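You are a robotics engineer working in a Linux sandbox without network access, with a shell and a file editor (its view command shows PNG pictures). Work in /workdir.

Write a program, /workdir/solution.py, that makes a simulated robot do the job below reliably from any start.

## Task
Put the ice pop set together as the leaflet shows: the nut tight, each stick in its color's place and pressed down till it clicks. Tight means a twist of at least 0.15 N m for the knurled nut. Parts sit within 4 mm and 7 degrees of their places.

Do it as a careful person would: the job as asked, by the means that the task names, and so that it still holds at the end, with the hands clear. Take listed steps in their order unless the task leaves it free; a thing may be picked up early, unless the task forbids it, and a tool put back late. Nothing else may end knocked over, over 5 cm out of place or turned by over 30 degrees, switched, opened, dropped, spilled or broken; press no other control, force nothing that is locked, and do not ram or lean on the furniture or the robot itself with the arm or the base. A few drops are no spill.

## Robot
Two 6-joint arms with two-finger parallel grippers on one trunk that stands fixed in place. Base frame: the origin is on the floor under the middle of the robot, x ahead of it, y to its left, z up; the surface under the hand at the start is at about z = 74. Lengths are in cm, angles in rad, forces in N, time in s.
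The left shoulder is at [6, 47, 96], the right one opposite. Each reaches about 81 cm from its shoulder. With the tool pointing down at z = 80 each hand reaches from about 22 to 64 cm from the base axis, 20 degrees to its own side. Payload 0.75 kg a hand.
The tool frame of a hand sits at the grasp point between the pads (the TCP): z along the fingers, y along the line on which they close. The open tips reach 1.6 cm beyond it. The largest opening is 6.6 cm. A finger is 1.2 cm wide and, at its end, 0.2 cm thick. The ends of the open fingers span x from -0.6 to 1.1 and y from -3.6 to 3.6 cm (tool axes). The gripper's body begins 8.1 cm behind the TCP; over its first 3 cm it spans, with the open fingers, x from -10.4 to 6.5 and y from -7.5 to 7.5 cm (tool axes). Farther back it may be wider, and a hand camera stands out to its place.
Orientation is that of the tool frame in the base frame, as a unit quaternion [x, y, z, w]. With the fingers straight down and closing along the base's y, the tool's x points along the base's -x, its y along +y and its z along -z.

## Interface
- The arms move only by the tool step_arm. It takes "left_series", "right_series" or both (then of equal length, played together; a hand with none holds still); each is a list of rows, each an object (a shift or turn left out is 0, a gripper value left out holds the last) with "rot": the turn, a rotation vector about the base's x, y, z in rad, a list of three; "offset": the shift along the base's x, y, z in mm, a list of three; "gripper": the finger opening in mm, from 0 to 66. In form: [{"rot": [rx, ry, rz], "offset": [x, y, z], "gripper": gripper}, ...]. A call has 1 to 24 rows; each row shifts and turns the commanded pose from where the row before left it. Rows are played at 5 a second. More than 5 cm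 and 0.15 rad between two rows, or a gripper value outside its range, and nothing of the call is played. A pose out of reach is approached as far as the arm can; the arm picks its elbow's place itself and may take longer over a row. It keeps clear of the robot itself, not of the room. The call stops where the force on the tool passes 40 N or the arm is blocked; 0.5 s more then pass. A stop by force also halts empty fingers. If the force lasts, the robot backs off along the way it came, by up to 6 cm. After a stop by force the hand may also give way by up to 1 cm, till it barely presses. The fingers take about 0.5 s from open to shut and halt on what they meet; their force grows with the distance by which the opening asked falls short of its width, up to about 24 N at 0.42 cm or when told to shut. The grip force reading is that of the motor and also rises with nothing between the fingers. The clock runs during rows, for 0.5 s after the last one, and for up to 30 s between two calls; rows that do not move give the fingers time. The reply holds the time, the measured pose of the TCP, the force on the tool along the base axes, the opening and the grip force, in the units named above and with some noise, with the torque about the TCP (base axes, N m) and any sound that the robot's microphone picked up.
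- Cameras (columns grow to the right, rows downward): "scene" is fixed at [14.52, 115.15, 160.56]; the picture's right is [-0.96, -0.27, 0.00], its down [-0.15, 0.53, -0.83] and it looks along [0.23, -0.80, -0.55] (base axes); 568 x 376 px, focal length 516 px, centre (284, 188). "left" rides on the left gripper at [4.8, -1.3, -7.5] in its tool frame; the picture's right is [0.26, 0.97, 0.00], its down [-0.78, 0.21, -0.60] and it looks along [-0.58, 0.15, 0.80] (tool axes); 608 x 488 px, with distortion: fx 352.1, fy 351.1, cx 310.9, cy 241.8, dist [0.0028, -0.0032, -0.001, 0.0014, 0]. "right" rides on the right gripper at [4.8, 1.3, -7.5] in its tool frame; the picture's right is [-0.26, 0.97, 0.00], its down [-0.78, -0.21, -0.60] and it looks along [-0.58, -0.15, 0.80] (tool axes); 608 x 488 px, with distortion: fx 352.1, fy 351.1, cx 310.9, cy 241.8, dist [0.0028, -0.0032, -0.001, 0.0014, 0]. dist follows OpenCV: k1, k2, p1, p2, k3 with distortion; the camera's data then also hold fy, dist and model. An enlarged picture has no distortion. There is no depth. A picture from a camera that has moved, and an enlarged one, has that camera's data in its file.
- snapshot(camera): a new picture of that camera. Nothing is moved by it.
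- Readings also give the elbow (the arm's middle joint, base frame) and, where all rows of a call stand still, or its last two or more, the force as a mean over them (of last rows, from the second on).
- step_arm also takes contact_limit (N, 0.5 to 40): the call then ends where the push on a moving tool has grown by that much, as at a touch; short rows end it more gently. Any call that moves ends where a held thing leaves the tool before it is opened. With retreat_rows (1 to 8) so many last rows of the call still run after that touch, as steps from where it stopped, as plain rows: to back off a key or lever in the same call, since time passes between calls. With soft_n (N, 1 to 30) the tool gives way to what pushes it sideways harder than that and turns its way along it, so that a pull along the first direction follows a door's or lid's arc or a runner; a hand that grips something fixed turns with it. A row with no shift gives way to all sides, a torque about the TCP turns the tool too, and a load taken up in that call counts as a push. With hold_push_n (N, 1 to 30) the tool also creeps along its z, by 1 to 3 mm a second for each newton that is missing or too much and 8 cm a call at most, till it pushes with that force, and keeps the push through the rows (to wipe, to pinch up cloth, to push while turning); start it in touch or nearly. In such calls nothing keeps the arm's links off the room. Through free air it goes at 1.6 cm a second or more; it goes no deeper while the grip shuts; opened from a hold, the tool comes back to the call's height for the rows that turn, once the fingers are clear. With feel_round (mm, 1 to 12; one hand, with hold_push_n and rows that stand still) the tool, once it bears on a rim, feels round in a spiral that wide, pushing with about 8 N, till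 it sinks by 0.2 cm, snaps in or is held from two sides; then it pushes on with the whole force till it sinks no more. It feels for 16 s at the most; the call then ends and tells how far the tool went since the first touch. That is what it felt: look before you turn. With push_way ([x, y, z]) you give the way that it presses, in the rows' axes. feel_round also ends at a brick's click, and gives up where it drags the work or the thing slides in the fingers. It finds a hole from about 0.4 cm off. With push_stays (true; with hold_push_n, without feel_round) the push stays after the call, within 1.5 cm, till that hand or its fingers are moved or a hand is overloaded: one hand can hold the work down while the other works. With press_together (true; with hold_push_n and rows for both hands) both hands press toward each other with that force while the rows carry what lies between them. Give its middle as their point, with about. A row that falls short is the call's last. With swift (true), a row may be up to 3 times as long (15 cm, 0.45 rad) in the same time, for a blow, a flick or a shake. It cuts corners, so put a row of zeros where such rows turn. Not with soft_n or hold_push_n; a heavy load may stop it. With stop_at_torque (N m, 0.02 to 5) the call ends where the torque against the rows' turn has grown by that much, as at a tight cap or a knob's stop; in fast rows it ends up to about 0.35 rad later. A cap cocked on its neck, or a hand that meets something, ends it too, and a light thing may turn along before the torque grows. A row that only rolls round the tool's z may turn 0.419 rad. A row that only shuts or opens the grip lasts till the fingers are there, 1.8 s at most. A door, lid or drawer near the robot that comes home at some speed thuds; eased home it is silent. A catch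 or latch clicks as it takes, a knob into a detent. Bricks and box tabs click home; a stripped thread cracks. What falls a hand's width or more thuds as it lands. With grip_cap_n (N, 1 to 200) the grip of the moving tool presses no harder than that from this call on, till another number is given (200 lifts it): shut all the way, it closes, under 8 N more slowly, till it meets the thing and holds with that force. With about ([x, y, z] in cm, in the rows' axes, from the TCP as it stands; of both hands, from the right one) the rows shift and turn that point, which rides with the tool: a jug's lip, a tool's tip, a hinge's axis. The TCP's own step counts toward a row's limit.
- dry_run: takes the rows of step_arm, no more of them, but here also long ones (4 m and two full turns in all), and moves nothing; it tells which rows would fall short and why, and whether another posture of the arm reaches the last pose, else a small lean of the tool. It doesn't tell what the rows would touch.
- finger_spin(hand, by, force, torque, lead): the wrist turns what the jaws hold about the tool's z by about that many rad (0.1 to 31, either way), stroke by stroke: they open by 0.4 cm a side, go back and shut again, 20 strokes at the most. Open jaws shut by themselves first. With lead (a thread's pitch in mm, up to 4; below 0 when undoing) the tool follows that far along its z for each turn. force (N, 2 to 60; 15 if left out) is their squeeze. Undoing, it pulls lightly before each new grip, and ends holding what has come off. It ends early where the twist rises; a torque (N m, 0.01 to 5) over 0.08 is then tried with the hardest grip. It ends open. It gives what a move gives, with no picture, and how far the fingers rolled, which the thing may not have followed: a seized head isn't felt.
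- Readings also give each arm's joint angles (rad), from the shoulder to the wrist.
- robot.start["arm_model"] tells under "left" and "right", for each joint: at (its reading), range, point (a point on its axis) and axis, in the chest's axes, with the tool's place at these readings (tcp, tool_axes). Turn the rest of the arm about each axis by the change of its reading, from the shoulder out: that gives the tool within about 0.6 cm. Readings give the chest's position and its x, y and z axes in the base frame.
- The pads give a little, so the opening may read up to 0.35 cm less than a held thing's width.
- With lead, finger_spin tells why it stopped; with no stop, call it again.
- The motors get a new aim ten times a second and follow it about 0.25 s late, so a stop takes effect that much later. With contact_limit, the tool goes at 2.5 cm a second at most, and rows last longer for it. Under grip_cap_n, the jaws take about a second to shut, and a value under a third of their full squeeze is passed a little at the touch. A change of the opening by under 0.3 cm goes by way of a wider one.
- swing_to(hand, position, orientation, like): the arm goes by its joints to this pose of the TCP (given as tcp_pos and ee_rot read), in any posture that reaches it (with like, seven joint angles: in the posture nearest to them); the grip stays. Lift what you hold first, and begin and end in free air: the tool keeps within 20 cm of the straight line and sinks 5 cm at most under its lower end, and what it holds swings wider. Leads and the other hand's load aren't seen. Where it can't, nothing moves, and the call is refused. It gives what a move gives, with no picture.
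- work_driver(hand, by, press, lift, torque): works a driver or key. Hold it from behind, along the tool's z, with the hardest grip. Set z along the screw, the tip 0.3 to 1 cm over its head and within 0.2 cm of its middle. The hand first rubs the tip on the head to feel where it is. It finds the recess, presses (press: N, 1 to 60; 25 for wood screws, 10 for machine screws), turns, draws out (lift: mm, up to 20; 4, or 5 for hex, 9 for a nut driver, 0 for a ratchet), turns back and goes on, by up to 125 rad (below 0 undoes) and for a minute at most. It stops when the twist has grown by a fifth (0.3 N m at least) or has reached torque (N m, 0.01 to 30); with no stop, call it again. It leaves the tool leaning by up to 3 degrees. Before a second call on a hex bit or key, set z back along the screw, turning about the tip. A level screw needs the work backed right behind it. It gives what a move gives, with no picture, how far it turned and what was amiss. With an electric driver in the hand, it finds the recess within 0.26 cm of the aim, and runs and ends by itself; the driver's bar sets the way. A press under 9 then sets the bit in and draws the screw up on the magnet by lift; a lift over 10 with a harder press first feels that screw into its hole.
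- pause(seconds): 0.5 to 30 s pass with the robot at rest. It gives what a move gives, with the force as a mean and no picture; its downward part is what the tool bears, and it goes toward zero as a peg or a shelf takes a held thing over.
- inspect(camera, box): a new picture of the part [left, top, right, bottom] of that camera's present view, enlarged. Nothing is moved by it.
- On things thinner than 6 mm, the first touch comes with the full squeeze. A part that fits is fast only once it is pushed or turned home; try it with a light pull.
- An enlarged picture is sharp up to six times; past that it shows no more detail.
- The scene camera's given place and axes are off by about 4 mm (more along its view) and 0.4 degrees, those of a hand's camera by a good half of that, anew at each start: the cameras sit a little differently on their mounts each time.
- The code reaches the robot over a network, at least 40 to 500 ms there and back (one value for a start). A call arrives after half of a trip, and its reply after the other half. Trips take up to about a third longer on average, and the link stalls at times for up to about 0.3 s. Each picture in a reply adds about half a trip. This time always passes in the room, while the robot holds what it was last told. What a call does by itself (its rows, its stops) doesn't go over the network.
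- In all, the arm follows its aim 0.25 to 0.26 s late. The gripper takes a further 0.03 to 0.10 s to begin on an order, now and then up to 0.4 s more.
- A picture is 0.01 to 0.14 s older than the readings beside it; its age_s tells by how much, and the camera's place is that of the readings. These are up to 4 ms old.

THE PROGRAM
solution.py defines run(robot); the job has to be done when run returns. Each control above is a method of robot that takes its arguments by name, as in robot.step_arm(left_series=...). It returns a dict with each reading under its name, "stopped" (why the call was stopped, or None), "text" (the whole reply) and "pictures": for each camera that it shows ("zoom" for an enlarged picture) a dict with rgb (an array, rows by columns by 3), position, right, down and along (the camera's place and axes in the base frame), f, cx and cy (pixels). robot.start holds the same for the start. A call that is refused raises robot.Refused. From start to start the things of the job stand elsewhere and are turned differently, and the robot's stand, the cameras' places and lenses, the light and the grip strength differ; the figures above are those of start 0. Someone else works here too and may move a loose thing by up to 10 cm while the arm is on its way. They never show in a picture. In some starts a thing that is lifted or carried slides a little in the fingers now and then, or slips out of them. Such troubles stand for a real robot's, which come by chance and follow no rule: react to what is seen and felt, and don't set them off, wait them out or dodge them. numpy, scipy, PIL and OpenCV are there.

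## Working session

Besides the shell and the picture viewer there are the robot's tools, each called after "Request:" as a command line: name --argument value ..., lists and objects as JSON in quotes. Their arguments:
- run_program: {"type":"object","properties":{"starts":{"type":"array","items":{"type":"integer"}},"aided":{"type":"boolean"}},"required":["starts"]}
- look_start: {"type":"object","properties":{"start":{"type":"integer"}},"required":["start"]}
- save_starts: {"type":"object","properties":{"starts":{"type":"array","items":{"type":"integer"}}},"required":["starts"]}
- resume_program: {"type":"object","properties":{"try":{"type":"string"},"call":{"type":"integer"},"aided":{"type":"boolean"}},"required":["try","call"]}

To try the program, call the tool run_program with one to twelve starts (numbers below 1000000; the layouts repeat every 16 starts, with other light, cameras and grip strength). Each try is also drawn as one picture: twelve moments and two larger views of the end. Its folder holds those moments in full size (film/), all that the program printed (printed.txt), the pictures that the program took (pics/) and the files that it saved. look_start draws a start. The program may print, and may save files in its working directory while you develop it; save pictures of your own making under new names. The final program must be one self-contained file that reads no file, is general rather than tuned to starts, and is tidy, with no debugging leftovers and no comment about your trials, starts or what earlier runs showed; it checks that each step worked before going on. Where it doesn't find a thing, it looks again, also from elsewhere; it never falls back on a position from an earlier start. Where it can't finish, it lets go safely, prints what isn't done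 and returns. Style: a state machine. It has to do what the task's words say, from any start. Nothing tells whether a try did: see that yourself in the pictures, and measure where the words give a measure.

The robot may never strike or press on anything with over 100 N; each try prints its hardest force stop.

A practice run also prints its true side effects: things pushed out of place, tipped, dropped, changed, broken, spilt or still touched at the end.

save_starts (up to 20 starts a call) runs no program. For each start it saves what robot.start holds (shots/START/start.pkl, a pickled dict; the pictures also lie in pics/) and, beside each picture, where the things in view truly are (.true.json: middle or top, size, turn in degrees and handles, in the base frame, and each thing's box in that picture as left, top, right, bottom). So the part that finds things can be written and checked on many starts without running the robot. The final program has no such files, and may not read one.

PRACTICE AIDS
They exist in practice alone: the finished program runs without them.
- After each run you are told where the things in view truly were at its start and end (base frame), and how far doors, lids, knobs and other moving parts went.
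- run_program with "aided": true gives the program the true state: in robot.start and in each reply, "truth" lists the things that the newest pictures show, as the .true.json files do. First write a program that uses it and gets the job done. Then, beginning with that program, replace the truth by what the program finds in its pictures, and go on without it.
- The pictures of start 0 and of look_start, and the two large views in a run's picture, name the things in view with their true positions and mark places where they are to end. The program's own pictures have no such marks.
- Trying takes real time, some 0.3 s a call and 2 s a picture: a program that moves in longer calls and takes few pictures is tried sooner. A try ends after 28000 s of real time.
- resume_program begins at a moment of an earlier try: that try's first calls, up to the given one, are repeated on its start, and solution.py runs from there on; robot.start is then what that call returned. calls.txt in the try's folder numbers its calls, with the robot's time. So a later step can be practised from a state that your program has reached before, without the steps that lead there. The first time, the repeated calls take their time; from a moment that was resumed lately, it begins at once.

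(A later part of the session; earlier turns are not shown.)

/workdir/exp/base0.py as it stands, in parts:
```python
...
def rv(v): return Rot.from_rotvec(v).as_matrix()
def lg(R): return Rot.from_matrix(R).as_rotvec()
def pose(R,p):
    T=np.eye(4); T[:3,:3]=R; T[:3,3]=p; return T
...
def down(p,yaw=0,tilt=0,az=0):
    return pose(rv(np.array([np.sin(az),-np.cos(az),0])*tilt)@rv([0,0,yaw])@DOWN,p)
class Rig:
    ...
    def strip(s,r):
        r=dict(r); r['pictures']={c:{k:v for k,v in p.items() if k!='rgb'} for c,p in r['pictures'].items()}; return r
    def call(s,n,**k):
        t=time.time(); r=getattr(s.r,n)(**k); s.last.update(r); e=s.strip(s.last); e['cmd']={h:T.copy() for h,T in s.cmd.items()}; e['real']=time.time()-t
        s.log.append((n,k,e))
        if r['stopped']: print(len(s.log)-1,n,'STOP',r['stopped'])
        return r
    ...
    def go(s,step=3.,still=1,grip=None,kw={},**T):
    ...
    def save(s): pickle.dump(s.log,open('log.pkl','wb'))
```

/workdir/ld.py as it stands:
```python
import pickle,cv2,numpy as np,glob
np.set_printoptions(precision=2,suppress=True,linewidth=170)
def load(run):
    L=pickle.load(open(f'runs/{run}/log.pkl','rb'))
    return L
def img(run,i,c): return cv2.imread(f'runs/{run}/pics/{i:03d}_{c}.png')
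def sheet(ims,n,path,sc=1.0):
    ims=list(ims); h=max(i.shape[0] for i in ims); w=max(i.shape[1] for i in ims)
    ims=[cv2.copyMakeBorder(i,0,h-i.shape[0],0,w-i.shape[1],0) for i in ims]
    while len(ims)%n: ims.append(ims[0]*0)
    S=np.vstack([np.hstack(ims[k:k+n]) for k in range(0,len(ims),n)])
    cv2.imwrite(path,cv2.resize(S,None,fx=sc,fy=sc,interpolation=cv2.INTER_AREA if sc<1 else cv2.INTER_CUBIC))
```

```bash
cd /workdir; python3 - <<'E'
from ld import *
import os
fs=sorted(glob.glob('runs/004_start0/pics/*t.png'))
print(len(fs),[os.path.basename(f) for f in fs[:10]],[os.path.basename(f) for f in fs[-14:]])
sheet([cv2.imread(f) for f in fs[2:8]+[fs[-14],fs[-8],fs[-2]]],3,'v/a.png')
E
```

```text
118 ['000_left.png', '000_right.png', '004_left.png', '005_right.png', '008_left.png', '009_right.png', '012_left.png', '013_right.png', '016_left.png', '017_right.png'] ['208_left.png', '209_right.png', '211_left.png', '212_right.png', '214_left.png', '215_right.png', '217_left.png', '218_right.png', '221_left.png', '222_right.png', '224_left.png', '225_right.png', '227_left.png', '228_right.png']
```

View /workdir/v/a.png

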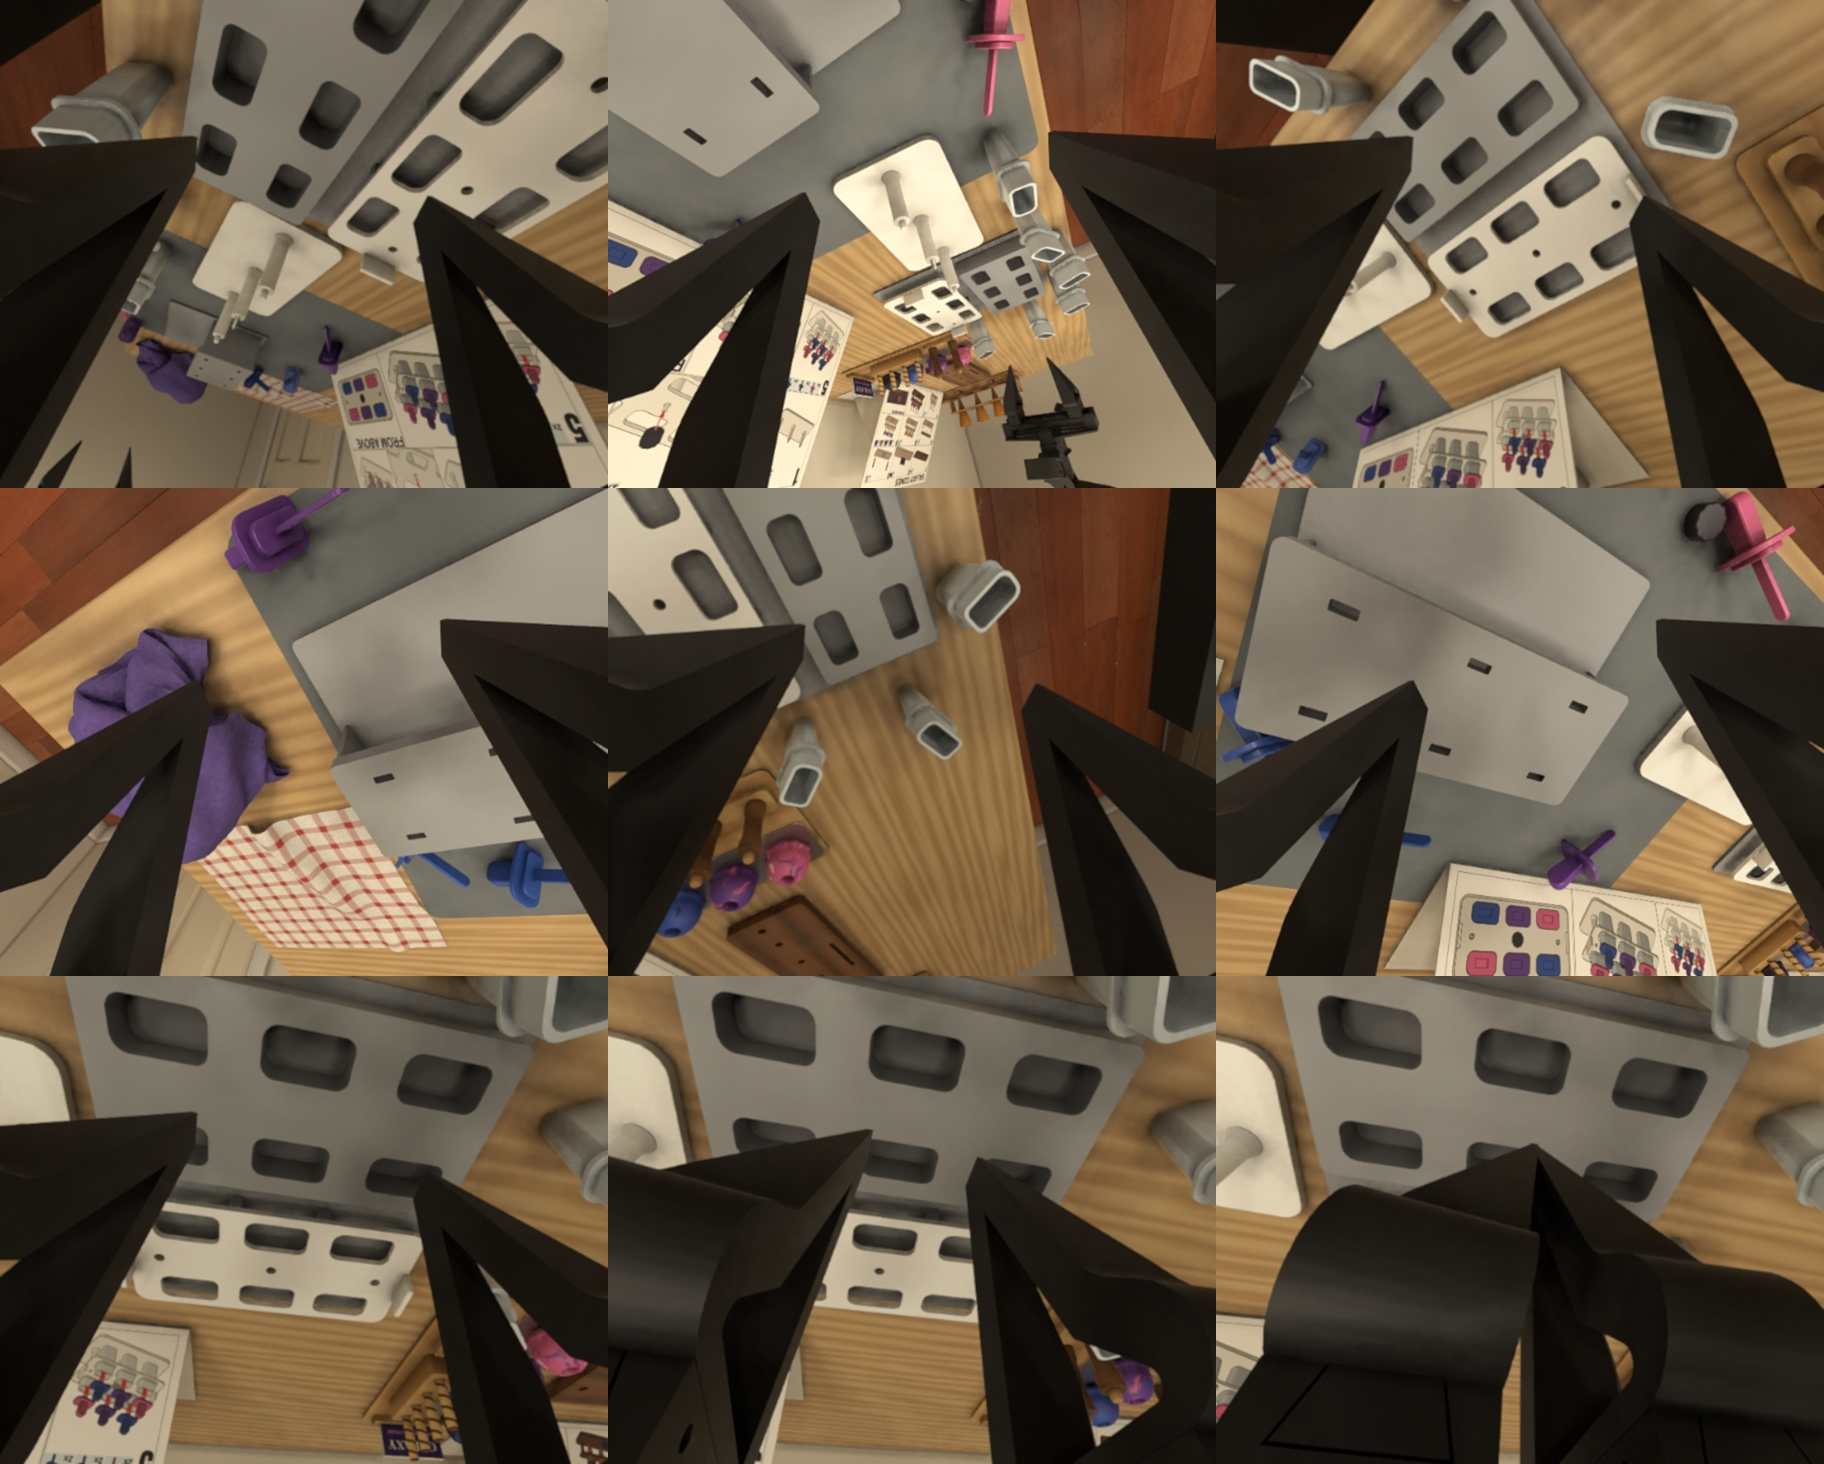

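```bash
cd /workdir; cat > truecam.py <<'E'
from ld import *
exec(open('exp/base0.py').read())
from scipy.optimize import least_squares
import itertools
SG=np.array(list(itertools.product([-.5,.5],repeat=3)))
def camT(p):
    R=np.array([p['right'],p['down'],p['along']]).T; u,_,vt=np.linalg.svd(R); return pose(u@vt,p['position'])
def proj(p,T,X):
    c=(X-T[:3,3])@T[:3,:3]
    uv=cv2.projectPoints(c.reshape(-1,1,3),np.zeros(3),np.zeros(3),np.array([[p['f'],0,p['cx']],[0,p.get('fy',p['f']),p['cy']],[0,0,1]]),np.array(p.get('dist',np.zeros(5)),float))[0].reshape(-1,2)
    return uv,c[:,2]
def truecam(p,truth):
    T0=camT(p); th=[t for t in truth if 'box' in t and t.get('tilt',1)==0 and 'yaw' in t and 'nut' not in t['name']]
    X=[SG*t['size']@rv([0,0,np.radians(t['yaw'])]).T+t['centre'] for t in th]
    ok=[proj(p,T0,x)[1].min()>6 for x in X]; th=[t for t,o in zip(th,ok) if o]; X=[x for x,o in zip(X,ok) if o]
    if len(th)<3: return None
    def mk(v): return pose(rv(v[:3])@T0[:3,:3],T0[:3,3]+v[3:])
    def res(v):
        T=mk(v); r=[]
        for t,x in zip(th,X):
            uv=proj(p,T,x)[0]; r+=list(np.r_[uv.min(0),uv.max(0)]-t['box'])
        return np.array(r)
    s=least_squares(res,np.zeros(6),loss='soft_l1'); return mk(s.x),np.median(abs(s.fun)),len(th),np.median(abs(res(np.zeros(6))))
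if __name__=='__main__':
  for run in('004_start0',):
    L=load(run)
    for i,(n,k,e) in enumerate(L[:60]):
        if n=='snapshot':
            c=k['camera']; p=e['pictures'][c]; r=truecam(p,e['truth'])
            if r is None: continue
            T0=camT(p); print(i,c,r[0][:3,3]-T0[:3,3],np.degrees(lg(r[0][:3,:3]@T0[:3,:3].T)),'%.2f %d %.1f'%r[1:])
E
python3 truecam.py
```

```text
(no output)
```

```bash
cd /workdir; python3 - <<'E'
from ld import *
L=load('004_start0')
for i in (0,2,4,5): print(i,L[i][0],L[i][2]['truth'][:1])
E
ls runs/004_start0/pics | grep -c true
```

```text
0 start [{'name': 'ice pop stand', 'centre': [52.6, 3.7, 78.3], 'size': [23.0, 12.4, 8.7], 'yaw': -94.0, 'tilt': 0, 'foot_top_z': [74.0, 82.7]}]
2 snapshot [{'name': 'ice pop stand', 'centre': [52.6, 3.7, 78.3], 'size': [23.0, 12.4, 8.7], 'yaw': -94.0, 'tilt': 0, 'foot_top_z': [74.0, 82.7]}]
4 snapshot [{'name': 'ice pop stand', 'centre': [52.6, 3.7, 78.3], 'size': [23.0, 12.4, 8.7], 'yaw': -94.0, 'tilt': 0, 'foot_top_z': [74.0, 82.7]}]
5 snapshot [{'name': 'ice pop stand', 'centre': [52.6, 3.7, 78.3], 'size': [23.0, 12.4, 8.7], 'yaw': -94.0, 'tilt': 0, 'foot_top_z': [74.0, 82.7]}]
0
```

```bash
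cd /workdir; python3 - <<'E'
from truecam import *
import json
for c in('scene','left','right'):
  for i in range(0,16,2 if c=='scene' else 1):
    d=pickle.load(open(f'shots/{i}/start.pkl','rb'))
    p=d['pictures'][c]; r=truecam(p,json.load(open(f'shots/{i}/pics/000_{c}.true.json'))['things'])
    T0=camT(p); ex=''
    if c!='scene':
        Tt=pose(Rot.from_quat(d[c+'_ee_rot']).as_matrix(),d[c+'_tcp_pos']); X=np.linalg.inv(Tt)@T0; ex=f"{X[:3,3]} {X[:3,2]} sh{d['arm_model'][c]['point'][1]}"
    if r is None: print(i,c,ex); continue
    print(i,c,r[0][:3,3]-T0[:3,3],np.degrees(lg(r[0][:3,:3]@T0[:3,:3].T)),'%.2f %d %.1f'%r[1:],p['f'],p['rgb'].shape[:2],ex)
E
```

```text
0 scene [-1.99  2.41  4.16] [ 0.4  -0.03  0.19] 1.76 9 3.2 516.5 (376, 568) 
2 scene [-1.43 -3.58  3.87] [-0.64 -1.46  0.83] 1.34 9 1.9 493.2 (376, 568) 
4 scene [-1.31  1.25  8.19] [0.31 0.77 0.01] 2.08 9 3.0 516.5 (376, 568) 
6 scene [-1.22 -4.   11.81] [2.65 1.12 0.58] 1.76 8 2.4 516.5 (376, 568) 
8 scene [-5.04  7.18 -3.97] [-1.77 -2.42 -0.2 ] 1.67 9 4.2 516.5 (376, 568) 
10 scene [-4.92  4.35  8.03] [-1.92 -0.91 -0.67] 1.89 9 2.3 516.5 (376, 568) 
12 scene [-12.54   0.01  -5.05] [-0.25 -6.26 -0.36] 1.47 8 2.3 516.5 (376, 568) 
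14 scene [ 2.71 -0.07  5.83] [ 1.11  2.78 -0.27] 2.74 9 3.8 433.0 (376, 568) 
0 left [2.17 1.24 3.89] [-2.63  4.38  0.35] 3.99 7 7.3 352.1 (488, 608) [ 4.74 -1.27 -7.47] [-0.58  0.15  0.8 ] sh[6.0, 47.0, 0.0]
1 left [-2.21  4.09  4.12] [-7.98  0.21 -3.29] 10.67 9 15.0 352.1 (488, 608) [ 4.78 -1.26 -7.45] [-0.58  0.15  0.8 ] sh[6.0, 47.0, 0.0]
2 left [-1.81  2.96  6.16] [-4.43 -0.5  -0.3 ] 16.78 7 20.6 352.1 (488, 608) [ 4.76 -1.24 -7.45] [-0.58  0.15  0.8 ] sh[6.0, 47.0, 0.0]
3 left [0.46 0.66 6.12] [-3.53  3.17  0.05] 8.82 7 14.0 352.1 (488, 608) [ 4.76 -1.26 -7.43] [-0.58  0.15  0.8 ] sh[6.0, 47.0, 0.0]
4 left [-1.21  0.08  1.43] [ 1.97 -0.82 -0.96] 7.68 8 11.9 352.1 (488, 608) [ 4.79 -1.24 -7.46] [-0.58  0.15  0.8 ] sh[6.0, 47.0, 0.0]
5 left [0.76 3.95 8.31] [-9.4   4.04  0.11] 15.05 8 15.1 352.1 (488, 608) [ 4.76 -1.25 -7.44] [-0.58  0.16  0.8 ] sh[6.0, 47.0, 0.0]
6 left [-3.55  5.94  5.29] [-13.76  -4.17  -8.71] 22.72 7 25.5 352.1 (488, 608) [ 4.8  -1.23 -7.47] [-0.58  0.15  0.8 ] sh[6.0, 47.0, 0.0]
7 left [ 5.3  -3.21  6.22] [ 2.48  7.9  -0.19] 9.97 7 12.9 352.1 (488, 608) [ 4.76 -1.26 -7.47] [-0.58  0.15  0.8 ] sh[6.0, 47.0, 0.0]
8 left [-1.65  4.9   5.61] [-8.   -0.08  2.16] 7.88 7 10.0 352.1 (488, 608) [ 4.73 -1.3  -7.46] [-0.58  0.15  0.8 ] sh[6.0, 47.0, 0.0]
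9 left [ 6.33 17.27 10.96] [-21.31  13.37  -3.51] 13.92 8 13.8 352.1 (488, 608) [ 4.77 -1.27 -7.42] [-0.58  0.15  0.8 ] sh[6.0, 47.0, 0.0]
10 left [0.52 3.27 4.27] [-6.36  2.93  0.91] 5.32 7 10.9 352.1 (488, 608) [ 4.75 -1.26 -7.49] [-0.58  0.15  0.8 ] sh[6.0, 47.0, 0.0]
11 left [4.28 2.39 6.25] [-1.88  8.12 -0.61] 8.88 7 16.6 352.1 (488, 608) [ 4.75 -1.27 -7.45] [-0.58  0.15  0.8 ] sh[6.0, 47.0, 0.0]
12 left [2.65 7.43 7.16] [-12.76   7.5   -2.23] 14.84 8 24.1 352.1 (488, 608) [ 4.73 -1.28 -7.46] [-0.58  0.15  0.8 ] sh[6.0, 47.0, 0.0]
13 left [-0.86  1.03  5.84] [-3.61 -0.37 -0.98] 7.71 7 15.8 352.1 (488, 608) [ 4.76 -1.26 -7.47] [-0.58  0.15  0.8 ] sh[6.0, 47.0, 0.0]
14 left [-0.72  0.75  5.61] [-5.05  1.66  1.11] 8.17 9 10.5 352.1 (488, 608) [ 4.79 -1.26 -7.46] [-0.58  0.15  0.8 ] sh[6.0, 47.0, 0.0]
15 left [-0.1   0.32  2.02] [ 1.76 -0.9  -2.71] 5.08 8 10.9 352.1 (488, 608) [ 4.81 -1.26 -7.42] [-0.58  0.15  0.8 ] sh[6.0, 47.0, 0.0]
0 right [-3.72 -8.57  3.33] [10.97 -2.62  0.17] 4.30 4 8.9 352.1 (488, 608) [ 4.78  1.21 -7.5 ] [-0.58 -0.15  0.8 ] sh[6.0, -47.0, 0.0]
1 right [-0.02 -0.03  0.03] [20.45 12.08 -4.69] 85.04 3 80.0 352.1 (488, 608) [ 4.79  1.2  -7.46] [-0.58 -0.15  0.8 ] sh[6.0, -47.0, 0.0]
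2 right [-0.1  -0.49  0.54] [ 3.68  4.94 -3.62] 23.35 5 29.6 352.1 (488, 608) [ 4.8   1.3  -7.51] [-0.58 -0.15  0.8 ] sh[6.0, -47.0, 0.0]
3 right [ 4.75  1.31 -7.48] [-0.58 -0.15  0.8 ] sh[6.0, -47.0, 0.0]
4 right [ 4.82  1.26 -7.5 ] [-0.58 -0.15  0.8 ] sh[6.0, -47.0, 0.0]
5 right [  4.91 -21.09   0.81] [22.61  1.85 12.56] 26.03 4 48.4 352.1 (488, 608) [ 4.79  1.3  -7.48] [-0.58 -0.15  0.8 ] sh[6.0, -47.0, 0.0]
6 right [ 4.78  1.24 -7.52] [-0.58 -0.15  0.8 ] sh[6.0, -47.0, 0.0]
7 right [ 4.73  1.22 -7.49] [-0.58 -0.15  0.8 ] sh[6.0, -47.0, 0.0]
8 right [  7.31 -22.18   1.72] [25.16  8.59  9.7 ] 18.39 4 43.3 352.1 (488, 608) [ 4.73  1.26 -7.48] [-0.58 -0.15  0.8 ] sh[6.0, -47.0, 0.0]
9 right [-2.19 -7.92  5.23] [ 9.68 -3.46  2.1 ] 0.45 3 16.8 352.1 (488, 608) [ 4.69  1.25 -7.47] [-0.57 -0.15  0.8 ] sh[6.0, -47.0, 0.0]
10 right [ -7.96 -12.    -1.03] [ 11.53 -10.65   3.64] 1.12 3 19.6 352.1 (488, 608) [ 4.79  1.27 -7.47] [-0.58 -0.15  0.8 ] sh[6.0, -47.0, 0.0]
11 right [ -2.91 -14.22   5.55] [14.87 -1.55 11.95] 19.13 5 33.0 352.1 (488, 608) [ 4.76  1.26 -7.51] [-0.58 -0.15  0.8 ] sh[6.0, -47.0, 0.0]
12 right [ 4.76  1.31 -7.5 ] [-0.58 -0.15  0.8 ] sh[6.0, -47.0, 0.0]
13 right [-0.09 -0.03  0.16] [ 1.46 -0.32 -1.81] 17.51 3 20.9 352.1 (488, 608) [ 4.78  1.32 -7.52] [-0.57 -0.15  0.8 ] sh[6.0, -47.0, 0.0]
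14 right [-0.   -0.01  0.01] [ 0.7  -6.61 14.82] 39.00 3 25.5 352.1 (488, 608) [ 4.74  1.24 -7.5 ] [-0.58 -0.15  0.8 ] sh[6.0, -47.0, 0.0]
15 right [  4.82 -19.62   3.69] [25.09  8.9  -0.61] 2.86 4 12.7 352.1 (488, 608) [ 4.83  1.26 -7.48] [-0.58 -0.15  0.8 ] sh[6.0, -47.0, 0.0]
```

```bash
cd /workdir; sed -i "s/r=dict(r); r\['pictures'\]={c:{k:v for k,v in p.items() if k!='rgb'} for c,p in r\['pictures'\].items()}; return r/return dict(r)/" exp/base0.py
cat > exp/e2.py <<'E'
def run(robot):
    g=Rig(robot)
    try:
        g.go(left=down([15,70,105],1.),right=down([15,-70,105],-1.))
        r=g.call('snapshot',camera='scene'); p=r['pictures']['scene']
        for t in r['truth']:
            d=np.array(t['centre'])-p['position']; z=d@p['along']
            u=p['cx']+p['f']*(d@p['right'])/z; v=p['cy']+p['f']*(d@p['down'])/z
            s=max(20,np.linalg.norm(t['size'])*.42*p['f']/z)
            try: g.call('inspect',camera='scene',box=[int(u-s*1.5),int(v-s),int(u+s*1.5),int(v+s)]); g.log[-1][2]['thing']=t
            except robot.Refused as e: print(e)
    finally: g.save()
E
cat exp/base0.py exp/e2.py > solution.py
```

```text
(no output)
```

Request:
run_program --starts '[9]' --aided true

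```text
start 9: the program crashed; ended at 7 s after 17 calls; force stops 0; side effects: none; picture: runs/005_start9/film.png
truly, at the start (base frame, cm): ice pop stand middle [50.6, -6.4, 78.3], turned -90.0 degrees; slotted frame middle [57.6, 24.8, 77.2], turned -91.0 degrees; ice pop mold middle [38.5, 42.7, 75.5], turned 179.0 degrees; ice pop mold middle [32.8, 17.5, 78.4], turned -38.0 degrees; ice pop mold middle [35.5, 5.6, 78.4], turned -34.0 degrees; ice pop mold middle [47.0, 32.2, 78.9], turned -91.0 degrees; ice pop mold middle [61.2, 8.7, 78.4], turned -173.0 degrees; ice pop mold middle [38.4, -8.2, 78.4], turned 173.0 degrees; knurled nut middle [61.2, -18.5, 74.8], turned -92.0 degrees; blue pop stick middle [64.7, -14.9, 76.8], turned -78.0 degrees; purple pop stick middle [35.8, -19.0, 76.8], turned 108.0 degrees; pink pop stick middle [40.2, -13.4, 75.8], turned 144.0 degrees; pink pop stick middle [37.7, -40.9, 76.8], turned -69.0 degrees; purple pop stick middle [70.1, -33.4, 76.8], turned 10.0 degrees; blue pop stick middle [44.4, -29.9, 77.3], turned 61.0 degrees; stick drying board middle [48.6, -32.0, 77.2], turned -90.0 degrees
truly, at the end (base frame, cm): ice pop stand middle [50.6, -6.4, 78.3], turned -90.0 degrees; slotted frame middle [57.6, 24.8, 77.2], turned -91.0 degrees; ice pop mold middle [38.5, 42.7, 75.5], turned 179.0 degrees; ice pop mold middle [32.8, 17.5, 78.4], turned -38.0 degrees; ice pop mold middle [35.5, 5.6, 78.4], turned -34.0 degrees; ice pop mold middle [47.0, 32.2, 78.9], turned -91.0 degrees; ice pop mold middle [61.2, 8.7, 78.4], turned -173.0 degrees; ice pop mold middle [38.4, -8.2, 78.4], turned 173.0 degrees; knurled nut middle [61.2, -18.5, 74.8], turned -92.0 degrees; blue pop stick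 middle [64.7, -14.9, 76.8], turned -78.0 degrees; purple pop stick middle [35.8, -19.0, 76.8], turned 108.0 degrees; pink pop stick middle [40.2, -13.4, 75.8], turned 144.0 degrees; pink pop stick middle [37.7, -40.9, 76.8], turned -69.0 degrees; purple pop stick middle [70.1, -33.4, 76.8], turned 10.0 degrees; blue pop stick middle [44.4, -29.9, 77.3], turned 61.0 degrees; purple t-shirt middle [43.9, -60.7, 77.1], its own corners (two of the hem, then the upper outer ends) [[38.3, -68.6, 74.2], [36.2, -51.2, 74.5], [43.0, -54.1, 74.1], [43.9, -62.8, 74.1]], the middle of its top edge [45.7, -53.2, 74.6], 19% lying open
Traceback (most recent call last):
  File "solution.py", line 40, in run
    s=max(20,np.linalg.norm(t['size'])*.42*p['f']/z)
                            ~^^^^^^^^
KeyError: 'size'
```

```bash
cd /workdir; python3 - <<'E'
from ld import *
L=load('005_start9')
ims=[]
for i,(n,k,e) in enumerate(L):
    if n=='inspect':
        p=e['pictures']['zoom']; print(i,e['thing']['name'],p['f'],end='; ')
        ims.append(cv2.putText(p['rgb'][:,:,::-1].copy(),str(i),(5,20),0,.7,(0,255,255),2))
sheet(ims[:3]+ims[3:9][::1][:0]+[ims[j] for j in (4,5,6,8,9,10,11,12,13)],3,'v/a.png')
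E
```

```text
3 ice pop stand 1826.2; 4 slotted frame 1695.8; 5 ice pop mold 3312.6; 6 ice pop mold 3561.1; 7 ice pop mold 3561.1; 8 ice pop mold 3561.1; 9 ice pop mold 3561.1; 10 ice pop mold 3561.1; 11 knurled nut 3561.1; 12 blue pop stick 3561.1; 13 purple pop stick 3561.1; 14 pink pop stick 3561.1; 15 pink pop stick 3561.1; 16 purple pop stick 3561.1; 17 blue pop stick 3561.1; 
```

View /workdir/v/a.png

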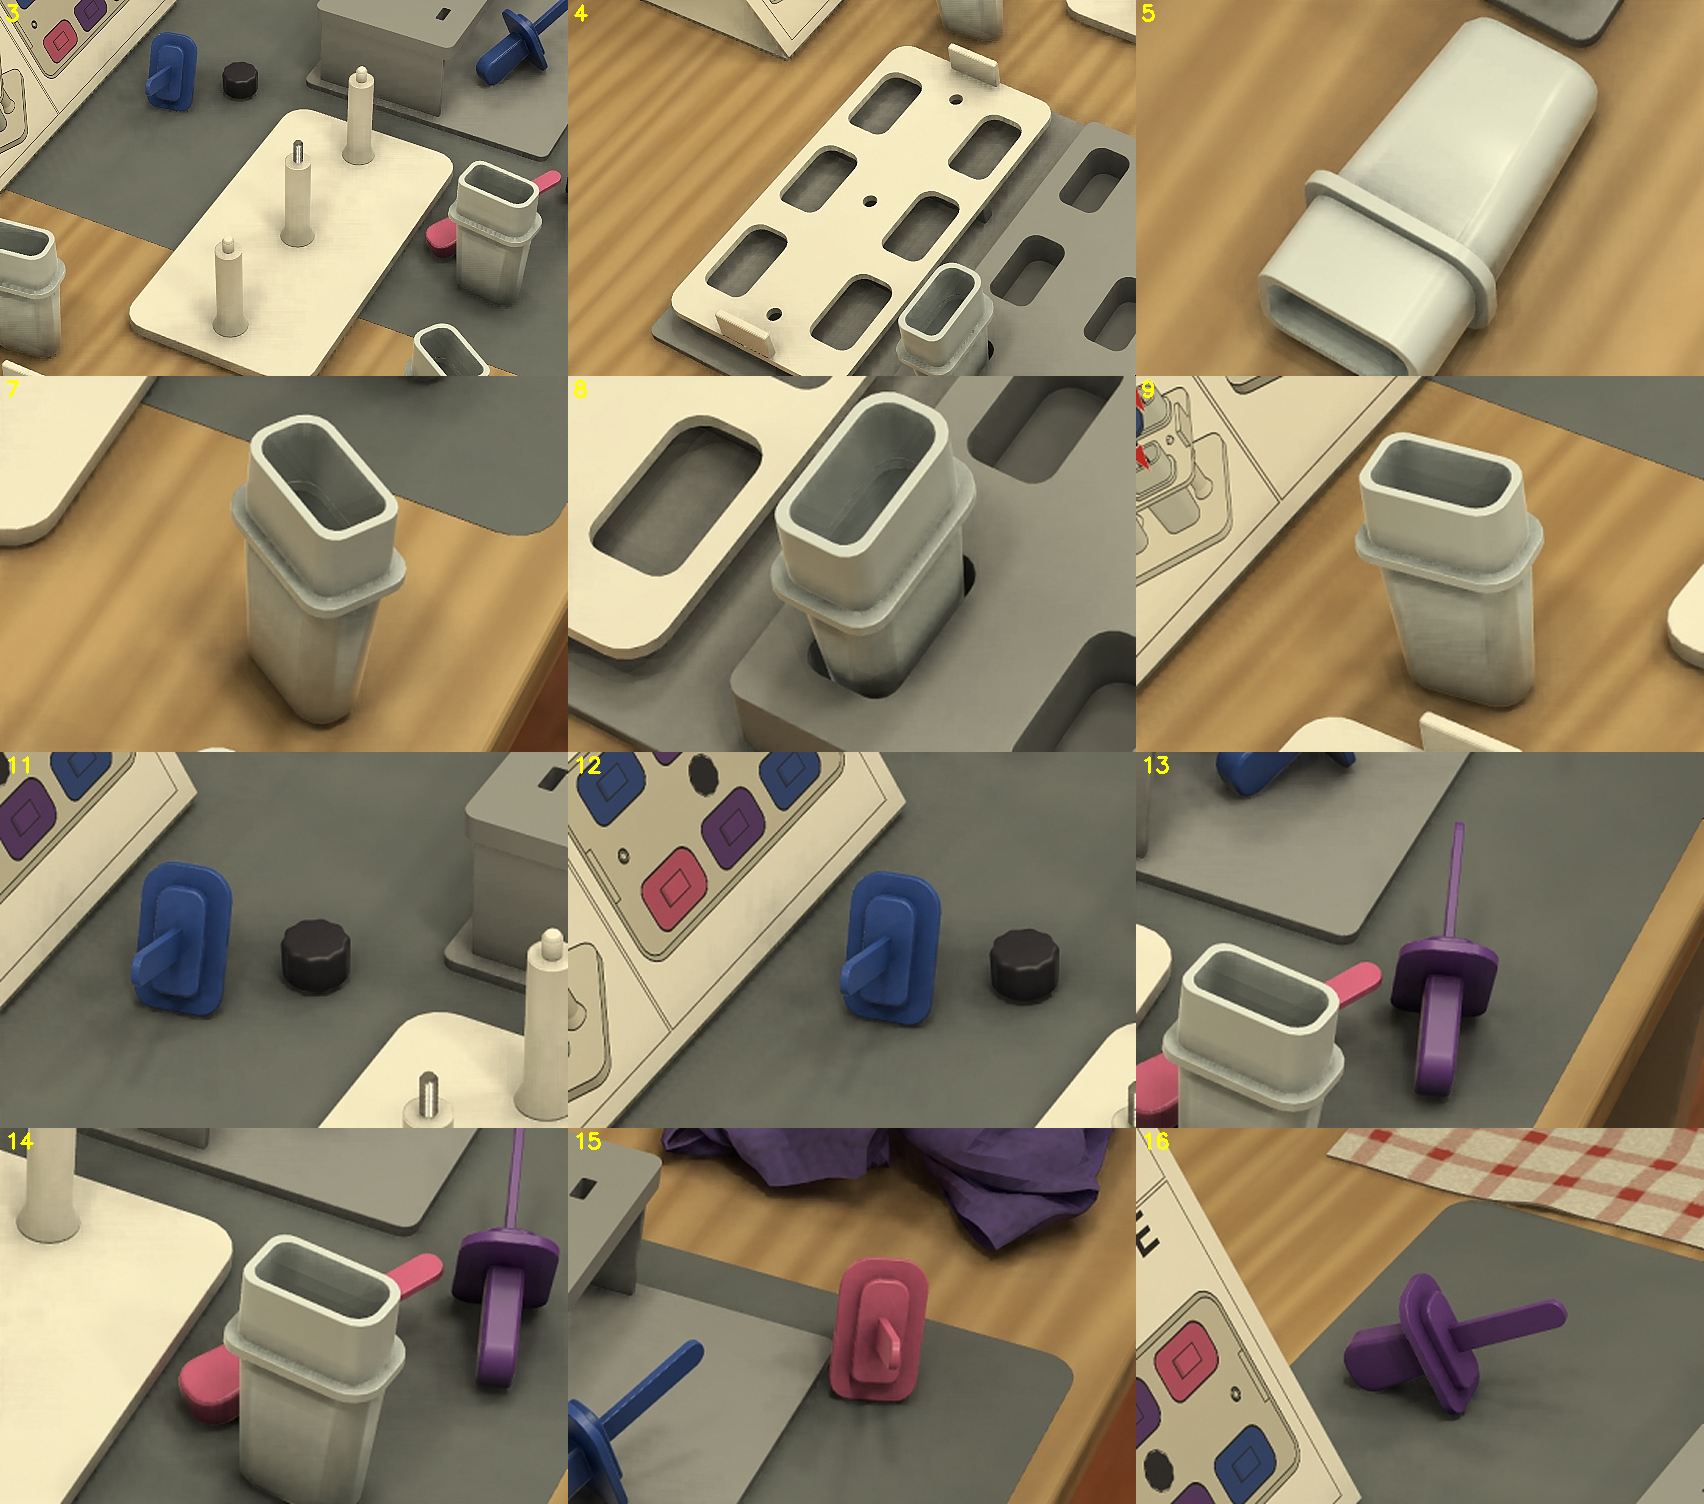

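```bash
cd /workdir; cat > src/a_geo.py <<'E'
"""Puts the ice pop set together: stand, frame, nut, molds, sticks.

Lengths are in cm, angles in rad and poses are 4x4 matrices in the base frame.
"""
import itertools

import cv2
import numpy as np
from scipy import ndimage
from scipy.optimize import least_squares

# ---------------------------------------------------------------- geometry

EX, EY, EZ = np.eye(3)
DEG = np.pi / 180
norm = np.linalg.norm


def unit(v):
    return np.asarray(v, float) / max(norm(v), 1e-12)


def rot(vector):
    return cv2.Rodrigues(np.asarray(vector, float))[0]


def rotvec(matrix):
    return cv2.Rodrigues(np.ascontiguousarray(matrix[:3, :3]))[0].ravel()


def pose(rotation=None, position=(0, 0, 0)):
    T = np.eye(4)
    if rotation is not None:
        T[:3, :3] = rotation
    T[:3, 3] = position
    return T


def shift(x=0., y=0., z=0.):
    return pose(None, (x, y, z))


def turn(vector):
    return pose(rot(vector))


def inv(T):
    return pose(T[:3, :3].T, -T[:3, :3].T @ T[:3, 3])


def apply(T, points):
    return np.asarray(points, float) @ T[:3, :3].T + T[:3, 3]


def delta(A, B):
    """The turn and the shift, along the outer frame's axes, that lead from A to B."""
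    return np.r_[rotvec(B[:3, :3] @ A[:3, :3].T), B[:3, 3] - A[:3, 3]]


def moved(T, step):
    return pose(rot(step[:3]) @ T[:3, :3], T[:3, 3] + step[3:])


def angle_between(a, b):
    return float(np.arccos(np.clip(unit(a) @ unit(b), -1, 1)))


def heading(v):
    return float(np.arctan2(v[1], v[0]))


def level(x, y, z, yaw):
    return pose(rot(EZ * yaw), (x, y, z))


def wrap(angle, period=2 * np.pi):
    return (angle + period / 2) % period - period / 2


E
cat > src/b_shape.py <<'E'
# ---------------------------------------------------------------- shapes of the parts

def ring(a, b, r, z, x=0., y=0., n=4):
    """A level rounded rectangle with half sizes a, b and corner radius r."""
    r = min(r, a - .01, b - .01)
    points = []
    for k, (sx, sy) in enumerate(((1, 1), (-1, 1), (-1, -1), (1, -1))):
        for t in np.linspace(k, k + 1, n + 1) * np.pi / 2:
            points.append((x + sx * (a - r) + r * np.cos(t), y + sy * (b - r) + r * np.sin(t), z))
    return np.array(points)


def disc(r, z, x=0., y=0., n=20):
    t = np.arange(n) * 2 * np.pi / n
    return np.c_[x + r * np.cos(t), y + r * np.sin(t), np.full(n, z)]


def slab(a, b, r, z0, z1, x=0., y=0.):
    return [ring(a, b, r, z0, x, y), ring(a, b, r, z1, x, y)]


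def tongue(a, b, r, root, end):
    """A plate of half width a and half thickness b that runs along z and has a rounded end."""
    s = np.sign(end - root)
    t = np.linspace(0, np.pi / 2, 5)
    side = np.c_[np.r_[a, a - r + r * np.cos(t)], np.r_[root, end - s * r * (1 - np.sin(t))]]
    outline = np.vstack([side, side[::-1] * [-1, 1]])
    return [np.c_[outline[:, 0], np.full(len(outline), y), outline[:, 1]] for y in (-b, b)]


class Shape:
    """Convex solids, each lofted through rings, with openings in their top faces.

    It keeps points along all edges, and tells which of them a camera sees.
    """

    def __init__(self, solids, openings=(), spacing=.3):
        self.corners, self.planes, self.openings, samples = [], [], list(openings), []
        for index, rings in enumerate(solids):
            self._add_solid(np.array(rings), index, samples, spacing)
        for index, outline, _ in self.openings:
            for p, q in zip(outline, np.roll(outline, -1, 0)):
                self._add_edge(samples, p, q, EZ, unit(np.cross(EZ, q - p)), index, spacing, True)
        (self.point, self.tangent, self.face_a, self.face_b, self.solid, self.length,
         self.is_opening) = map(np.array, zip(*samples))
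        self.sharp = np.einsum('ij,ij->i', self.face_a, self.face_b) < .5
        self.on_top = np.maximum(self.face_a[:, 2], self.face_b[:, 2]) > .99
        self.cloud = self.point[np.unique(np.round(self.point / .8), axis=0, return_index=True)[1]]

    def _add_solid(self, rings, index, samples, spacing):
        middle = rings.mean((0, 1))

        def outward(p, u, v):
            normal = unit(np.cross(u, v))
            return normal if normal @ (p - middle) > 0 else -normal

        count = rings.shape[1]
        after = np.roll(rings, -1, 1)
        ends = [outward(r[0], r[count // 3] - r[0], r[2 * count // 3] - r[0]) for r in rings[[0, -1]]]
        sides = [[outward(p, q - p, up - p) for p, q, up in zip(rings[k], after[k], rings[k + 1])]
                 for k in range(len(rings) - 1)]
        faces = [[ends[0]] * count] + sides + [[ends[1]] * count]
        planes = [np.r_[n, n @ r[0]] for n, r in zip(ends, rings[[0, -1]])]
        for k, j in itertools.product(range(len(rings)), range(count)):
            self._add_edge(samples, rings[k, j], after[k, j], faces[k][j], faces[k + 1][j], index, spacing)
            if k < len(sides):
                self._add_edge(samples, rings[k, j], rings[k + 1, j], sides[k][j - 1], sides[k][j], index, spacing)
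                planes.append(np.r_[sides[k][j], sides[k][j] @ rings[k, j]])
        self.corners.append(rings.reshape(-1, 3))
        self.planes.append(np.array(planes))

    @staticmethod
    def _add_edge(samples, p, q, face_a, face_b, index, spacing, opening=False):
        length = norm(q - p)
        count = max(1, round(length / spacing))
        if length > .03:
            for t in (np.arange(count) + .5) / count:
                samples.append((p + t * (q - p), unit(q - p), face_a, face_b, index, length / count, opening))

    def hides(self, eye, points, own=None):
        """Which points lie behind this shape for the eye; all in the shape's frame."""
        hidden = np.zeros(len(points), bool)
        rays = points - eye
        for index, planes in enumerate(self.planes):
            rate = rays @ planes[:, :3].T
            rate[np.abs(rate) < 1e-9] = 1e-9
            t = (planes[:, 3] - planes[:, :3] @ eye) / rate
            enter = np.where(rate < 0, t, 0).max(1)
            hit = enter < np.where(rate > 0, t, 1).min(1).clip(None, 1) - 1e-4
            if own is not None:
                hit &= own != index
            for solid, outline, through in self.openings:
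                if solid == index and through and hit.any():
                    heights = self.corners[index][:, 2]
                    hit &= ~(self._passes(eye, rays, outline, heights.min())
                             & self._passes(eye, rays, outline, heights.max()))
            hidden |= hit
        return hidden

    @staticmethod
    def _passes(eye, rays, outline, z):
        at = eye[:2] + rays[:, :2] * np.minimum((z - eye[2]) / (rays[:, 2:] + 1e-9), 1)
        low, high = outline[:, :2].min(0), outline[:, :2].max(0)
        return (np.abs((2 * at - low - high) / (high - low - .1)) ** 4).sum(1) < 1

    def seen_edges(self, eye, creases):
        """Indices of the edge points that an eye in the shape's frame sees, and which are on its outline."""
        look = eye - self.point
        a = np.einsum('ij,ij->i', look, self.face_a) > 0
        b = np.einsum('ij,ij->i', look, self.face_b) > 0
        chosen = np.where(self.is_opening, a & creases, (a != b) | (a & self.sharp & creases))
        index = np.flatnonzero(chosen)
        out = self.face_a[index] + self.face_b[index]
        points = self.point[index] + .02 * out
        if not creases:
            points = eye + (points - eye) * 3
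        index = index[~self.hides(eye, points, self.solid[index])]
        return index, (a != b)[index]


E
cat > measure.py <<'E'
from ld import *
exec(open('src/a_geo.py').read()+open('src/b_shape.py').read())
P=dict(
 stand=dict(r=1.4,t=.7,px=8.2,pr=.75,ph=7.4,nr=.35,nh=8.3,sr=.3),
 frame=dict(r=1.4,t=.5,sx=6.2,sy=3.3,sa=2.4,sb=1.4,sr=.9,hx=8.2,hr=.42,cr=.42,tx=10.8,ta=.3,tb=1.6),
 mold=dict(ba=2.0,bb=1.05,br=.7,na=2.3,nb=1.3,nr=.8,f0=6.2,f1=6.6,fr=1.1,ia=2.05,ib=1.05,ir=.6),
 stick=dict(cr=1.0,ct=.4,top=4.0,ha=1.1,hb=.6,hr=.8,pa=2.0,pb=1.,pr=.6,pd=.5,ba=.5,bb=.15),
 nut=dict(r=1.2),
 )
def build(k,p):
    class N: pass
    q=N(); q.__dict__.update(p)
    if k=='stand':
        s=[slab(11.5,6.2,q.r,0,q.t)]+[[disc(q.pr,q.t+.6,x),disc(q.pr,q.ph,x)] for x in(-q.px,0,q.px)]+[[disc(q.nr,q.ph,x),disc(q.nr,q.nh-.25,x),disc(q.nr*.45,q.nh,x)] for x in(-q.px,q.px)]+[[disc(q.sr,q.ph),disc(q.sr,8.55),disc(q.sr*.6,8.7)]]
        return Shape(s),4.35
    if k=='frame':
        s=[slab(11.2,5.8,q.r,0,q.t)]+[slab(q.ta,q.tb,.1,q.t,2.5,x) for x in(-q.tx,q.tx)]
        o=[(0,ring(q.sa,q.sb,q.sr,q.t,x,y),1) for x in(-q.sx,0,q.sx) for y in(-q.sy,q.sy)]+[(0,disc(r,q.t,x,n=12),1) for x,r in((-q.hx,q.hr),(0,q.cr),(q.hx,q.hr))]
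        return Shape(s,o),1.25
    if k=='mold':
        return Shape([[ring(q.ba,q.bb,q.br,0),ring(q.na,q.nb,q.nr,q.f0)],slab(2.65,1.65,q.fr,q.f0,q.f1),slab(q.na,q.nb,q.nr,q.f1,8.8)],[(2,ring(q.ia,q.ib,q.ir,8.8),0)]),4.4
    if k=='stick':
        return Shape([slab(2.6,1.6,q.cr,0,q.ct),tongue(q.ha,q.hb,q.hr,q.ct,q.top),slab(q.pa,q.pb,q.pr,-q.pd,0),tongue(q.ba,q.bb,q.ba*.9,-q.pd,q.top-9.6)]),q.top-4.8
    if k=='nut': return Shape([[disc(q.r,0),disc(q.r,1.7)]]),.85
def camT(p):
    R=np.array([p['right'],p['down'],p['along']]).T; u,_,vt=np.linalg.svd(R); return pose(u@vt,p['position'])
def pr(p,c): return c[:,:2]/c[:,2:]*p['f']+[p['cx'],p['cy']]
def draw(im,p,S,T,sc=1,col=(0,255,0)):
    i,_=S.seen_edges(inv(T)[:3,3],True)
    for u in pr(p,apply(T,S.point[i])): cv2.circle(im,tuple(np.round(((u+.5)*sc-.5)*8).astype(int)),6,col,-1,cv2.LINE_AA,3)
    return im
def match(p,S,T,R):
    i,_=S.seen_edges(inv(T)[:3,3],True); c=apply(T,S.point[i]); u=pr(p,c); d=pr(p,c+.01*S.tangent[i]@T[:3,:3].T)-u; d/=norm(d,axis=1)[:,None]; n=d[:,::-1]*[1,-1]
    s=np.arange(-R-2,R+3); g=(u[:,None]+s[None,:,None]*n[:,None]).astype(np.float32)
    v=cv2.remap(p['im'],g[...,0],g[...,1],cv2.INTER_LINEAR,borderMode=cv2.BORDER_REPLICATE); G=norm(v[:,2:]-v[:,:-2],axis=2)
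    m=G[:,1:-1]; pk=(m>=G[:,2:])&(m>G[:,:-2]); sc=np.where(pk,np.sqrt(m)*np.exp(-.5*(s[2:-2]/(R*.7))**2),0); j=sc.argmax(1); a=np.arange(len(j))
    o=s[2:-2][j]+.5*(G[a,j]-G[a,j+2])/(G[a,j]-2*G[a,j+1]+G[a,j+2]-1e-6); ok=(m[a,j]>8)&pk[a,j]&(u>2).all(1)&(u<np.array(p['im'].shape[1::-1])-3).all(1)
    return c[ok],n[ok],o[ok],i[ok]
def jac(p,c,n,o):
    g=np.c_[n,-(n*c[:,:2]).sum(1)/c[:,2]]*(p['f']/c[:,2:]); return np.c_[np.cross(c-o,g),g],g
def fitall(k,views,Rs,free=True,wz=30,wr=30):
    par=P[k]; names=list(par)
    for it,R in enumerate(Rs):
        S,_=build(k,par); D=[]
        fr=free and R<=8
        if fr:
            for nme in names:
                for e in(1e-4,-1e-4):
                    S2,_=build(k,{**par,nme:par[nme]+e})
                    if S2.point.shape==S.point.shape: D.append((S2.point-S.point)/e); break
                else: D.append(S.point*0)
        N=6*len(views)+len(D); H=np.eye(N)*1e-3; b=np.zeros(N); rs=[]
        for vi,v in enumerate(views):
            c,n,o,i=match(v['p'],S,v['T'],R); J6,g=jac(v['p'],c,n,v['T'][:3,3]); J=np.zeros((len(o),N)); J[:,6*vi:6*vi+6]=J6
            for j,d in enumerate(D): J[:,6*len(views)+j]=(g*(d[i]@v['T'][:3,:3].T)).sum(1)
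            w=1/(1+(o/(R*.3))**2); H+=J.T@(J*w[:,None]); b+=J.T@(w*o); rs.append(np.median(abs(o)))
            W=np.zeros((6,6)); W[:3,:3]=np.eye(3)*wr**2*R*R; ray=unit(v['T0'][:3,3]); W[3:,3:]=np.outer(ray,ray)*wz**2
            H[6*vi:6*vi+6,6*vi:6*vi+6]+=W; b[6*vi:6*vi+6]+=W@delta(v['T'],v['T0'])
        H[6*len(views):,6*len(views):]+=np.eye(len(D))*300
        x=np.linalg.solve(H,b)
        for vi,v in enumerate(views): v['T']=moved(v['T'],x[6*vi:6*vi+6])
        for j in range(len(D)): par[names[j]]+=x[6*len(views)+j]
    print(k,{a:round(float(b),2) for a,b in par.items()},np.array(rs))
    return [draw(v['p']['rgb'][:,:,::-1].copy(),v['p'],S,v['T']) for v in views]
if __name__=='__main__':
    L=load('005_start9'); ims=[]
    for k,ids in(('stand',[3]),('frame',[4]),('mold',[6,7,9,10]),('nut',[11]),('stick',[12,13,15,16,17])):
        V=[]
        for i in ids:
            e=L[i][2]; t=e['thing']; p=e['pictures']['zoom']; p['im']=cv2.GaussianBlur(p['rgb'].astype(np.float32),(0,0),.8)
            S,h=build(k,P[k]); C=camT(p)
            if k=='stick':
                best=None
                hsv=cv2.cvtColor(p['rgb'],cv2.COLOR_RGB2HSV); m=(hsv[...,0]>95)&(hsv[...,1]>70)
                for dy in(0,90,180,270):
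                    T=inv(C)@pose(rot(EZ*(t['yaw']+dy)*DEG)@rot(EY*t['tilt']*DEG),t['centre'])@shift(z=-h); T[:3,3]+=off
                    r=np.zeros(m.shape,np.uint8)
                    for c in S.corners: cv2.fillConvexPoly(r,cv2.convexHull(pr(p,apply(T,c)).astype(np.int32)),1)
                    s=(r&m).sum()/r.sum()
                    if best is None or s>best[0]: best=(s,dy,T)
                T=best[2]; print(best[:2])
            else: T=inv(C)@level(*t['centre'],t['yaw']*DEG)@shift(z=-h)
            V.append(dict(p=p,T=T,T0=T.copy()))
        ims+=fitall(k,V,[30,30,25,20,20,15,15,10,10,8,8,8,6,6,6,5,4,4,3,3,3,3,3])
        off=V[0]['T'][:3,3]-V[0]['T0'][:3,3]; print(off)
    sheet(ims,3,'v/a.png')
E
python3 measure.py
```

```text
stand {'r': 1.59, 't': 0.01, 'px': 8.83, 'pr': 0.8, 'ph': 6.29, 'nr': 0.36, 'nh': 7.15, 'sr': 0.3} [0.08]
[ 0.74 -0.39 -0.02]
frame {'r': 1.34, 't': 0.48, 'sx': 6.58, 'sy': 3.59, 'sa': 2.39, 'sb': 1.4, 'sr': 0.78, 'hx': 8.34, 'hr': 0.04, 'cr': 0.42, 'tx': 10.93, 'ta': 0.19, 'tb': 1.71} [0.23]
[0.7  0.08 0.22]
mold {'ba': 1.94, 'bb': 0.84, 'br': 0.61, 'na': 2.26, 'nb': 1.27, 'nr': 0.72, 'f0': 6.42, 'f1': 6.41, 'fr': 0.93, 'ia': 1.98, 'ib': 1.0, 'ir': 0.58} [0.47 0.33 0.42 0.37]
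[ 0.51  0.24 -0.06]
nut {'r': 1.16} [0.84]
[0.94 0.38 0.09]
(np.float64(0.9385839777761094), 0)
(np.float64(0.614682571451445), 0)
(np.float64(0.8947623666343356), 0)
(np.float64(0.8425279329608939), 0)
(np.float64(0.7890147614143495), 0)
stick {'cr': 1.02, 'ct': 0.33, 'top': 4.17, 'ha': 0.95, 'hb': 0.57, 'hr': 0.83, 'pa': 1.88, 'pb': 0.87, 'pr': 0.55, 'pd': 0.47, 'ba': 0.53, 'bb': 0.14} [0.36 0.59 0.35 0.32 0.29]
[-0.04  0.05  0.01]
```

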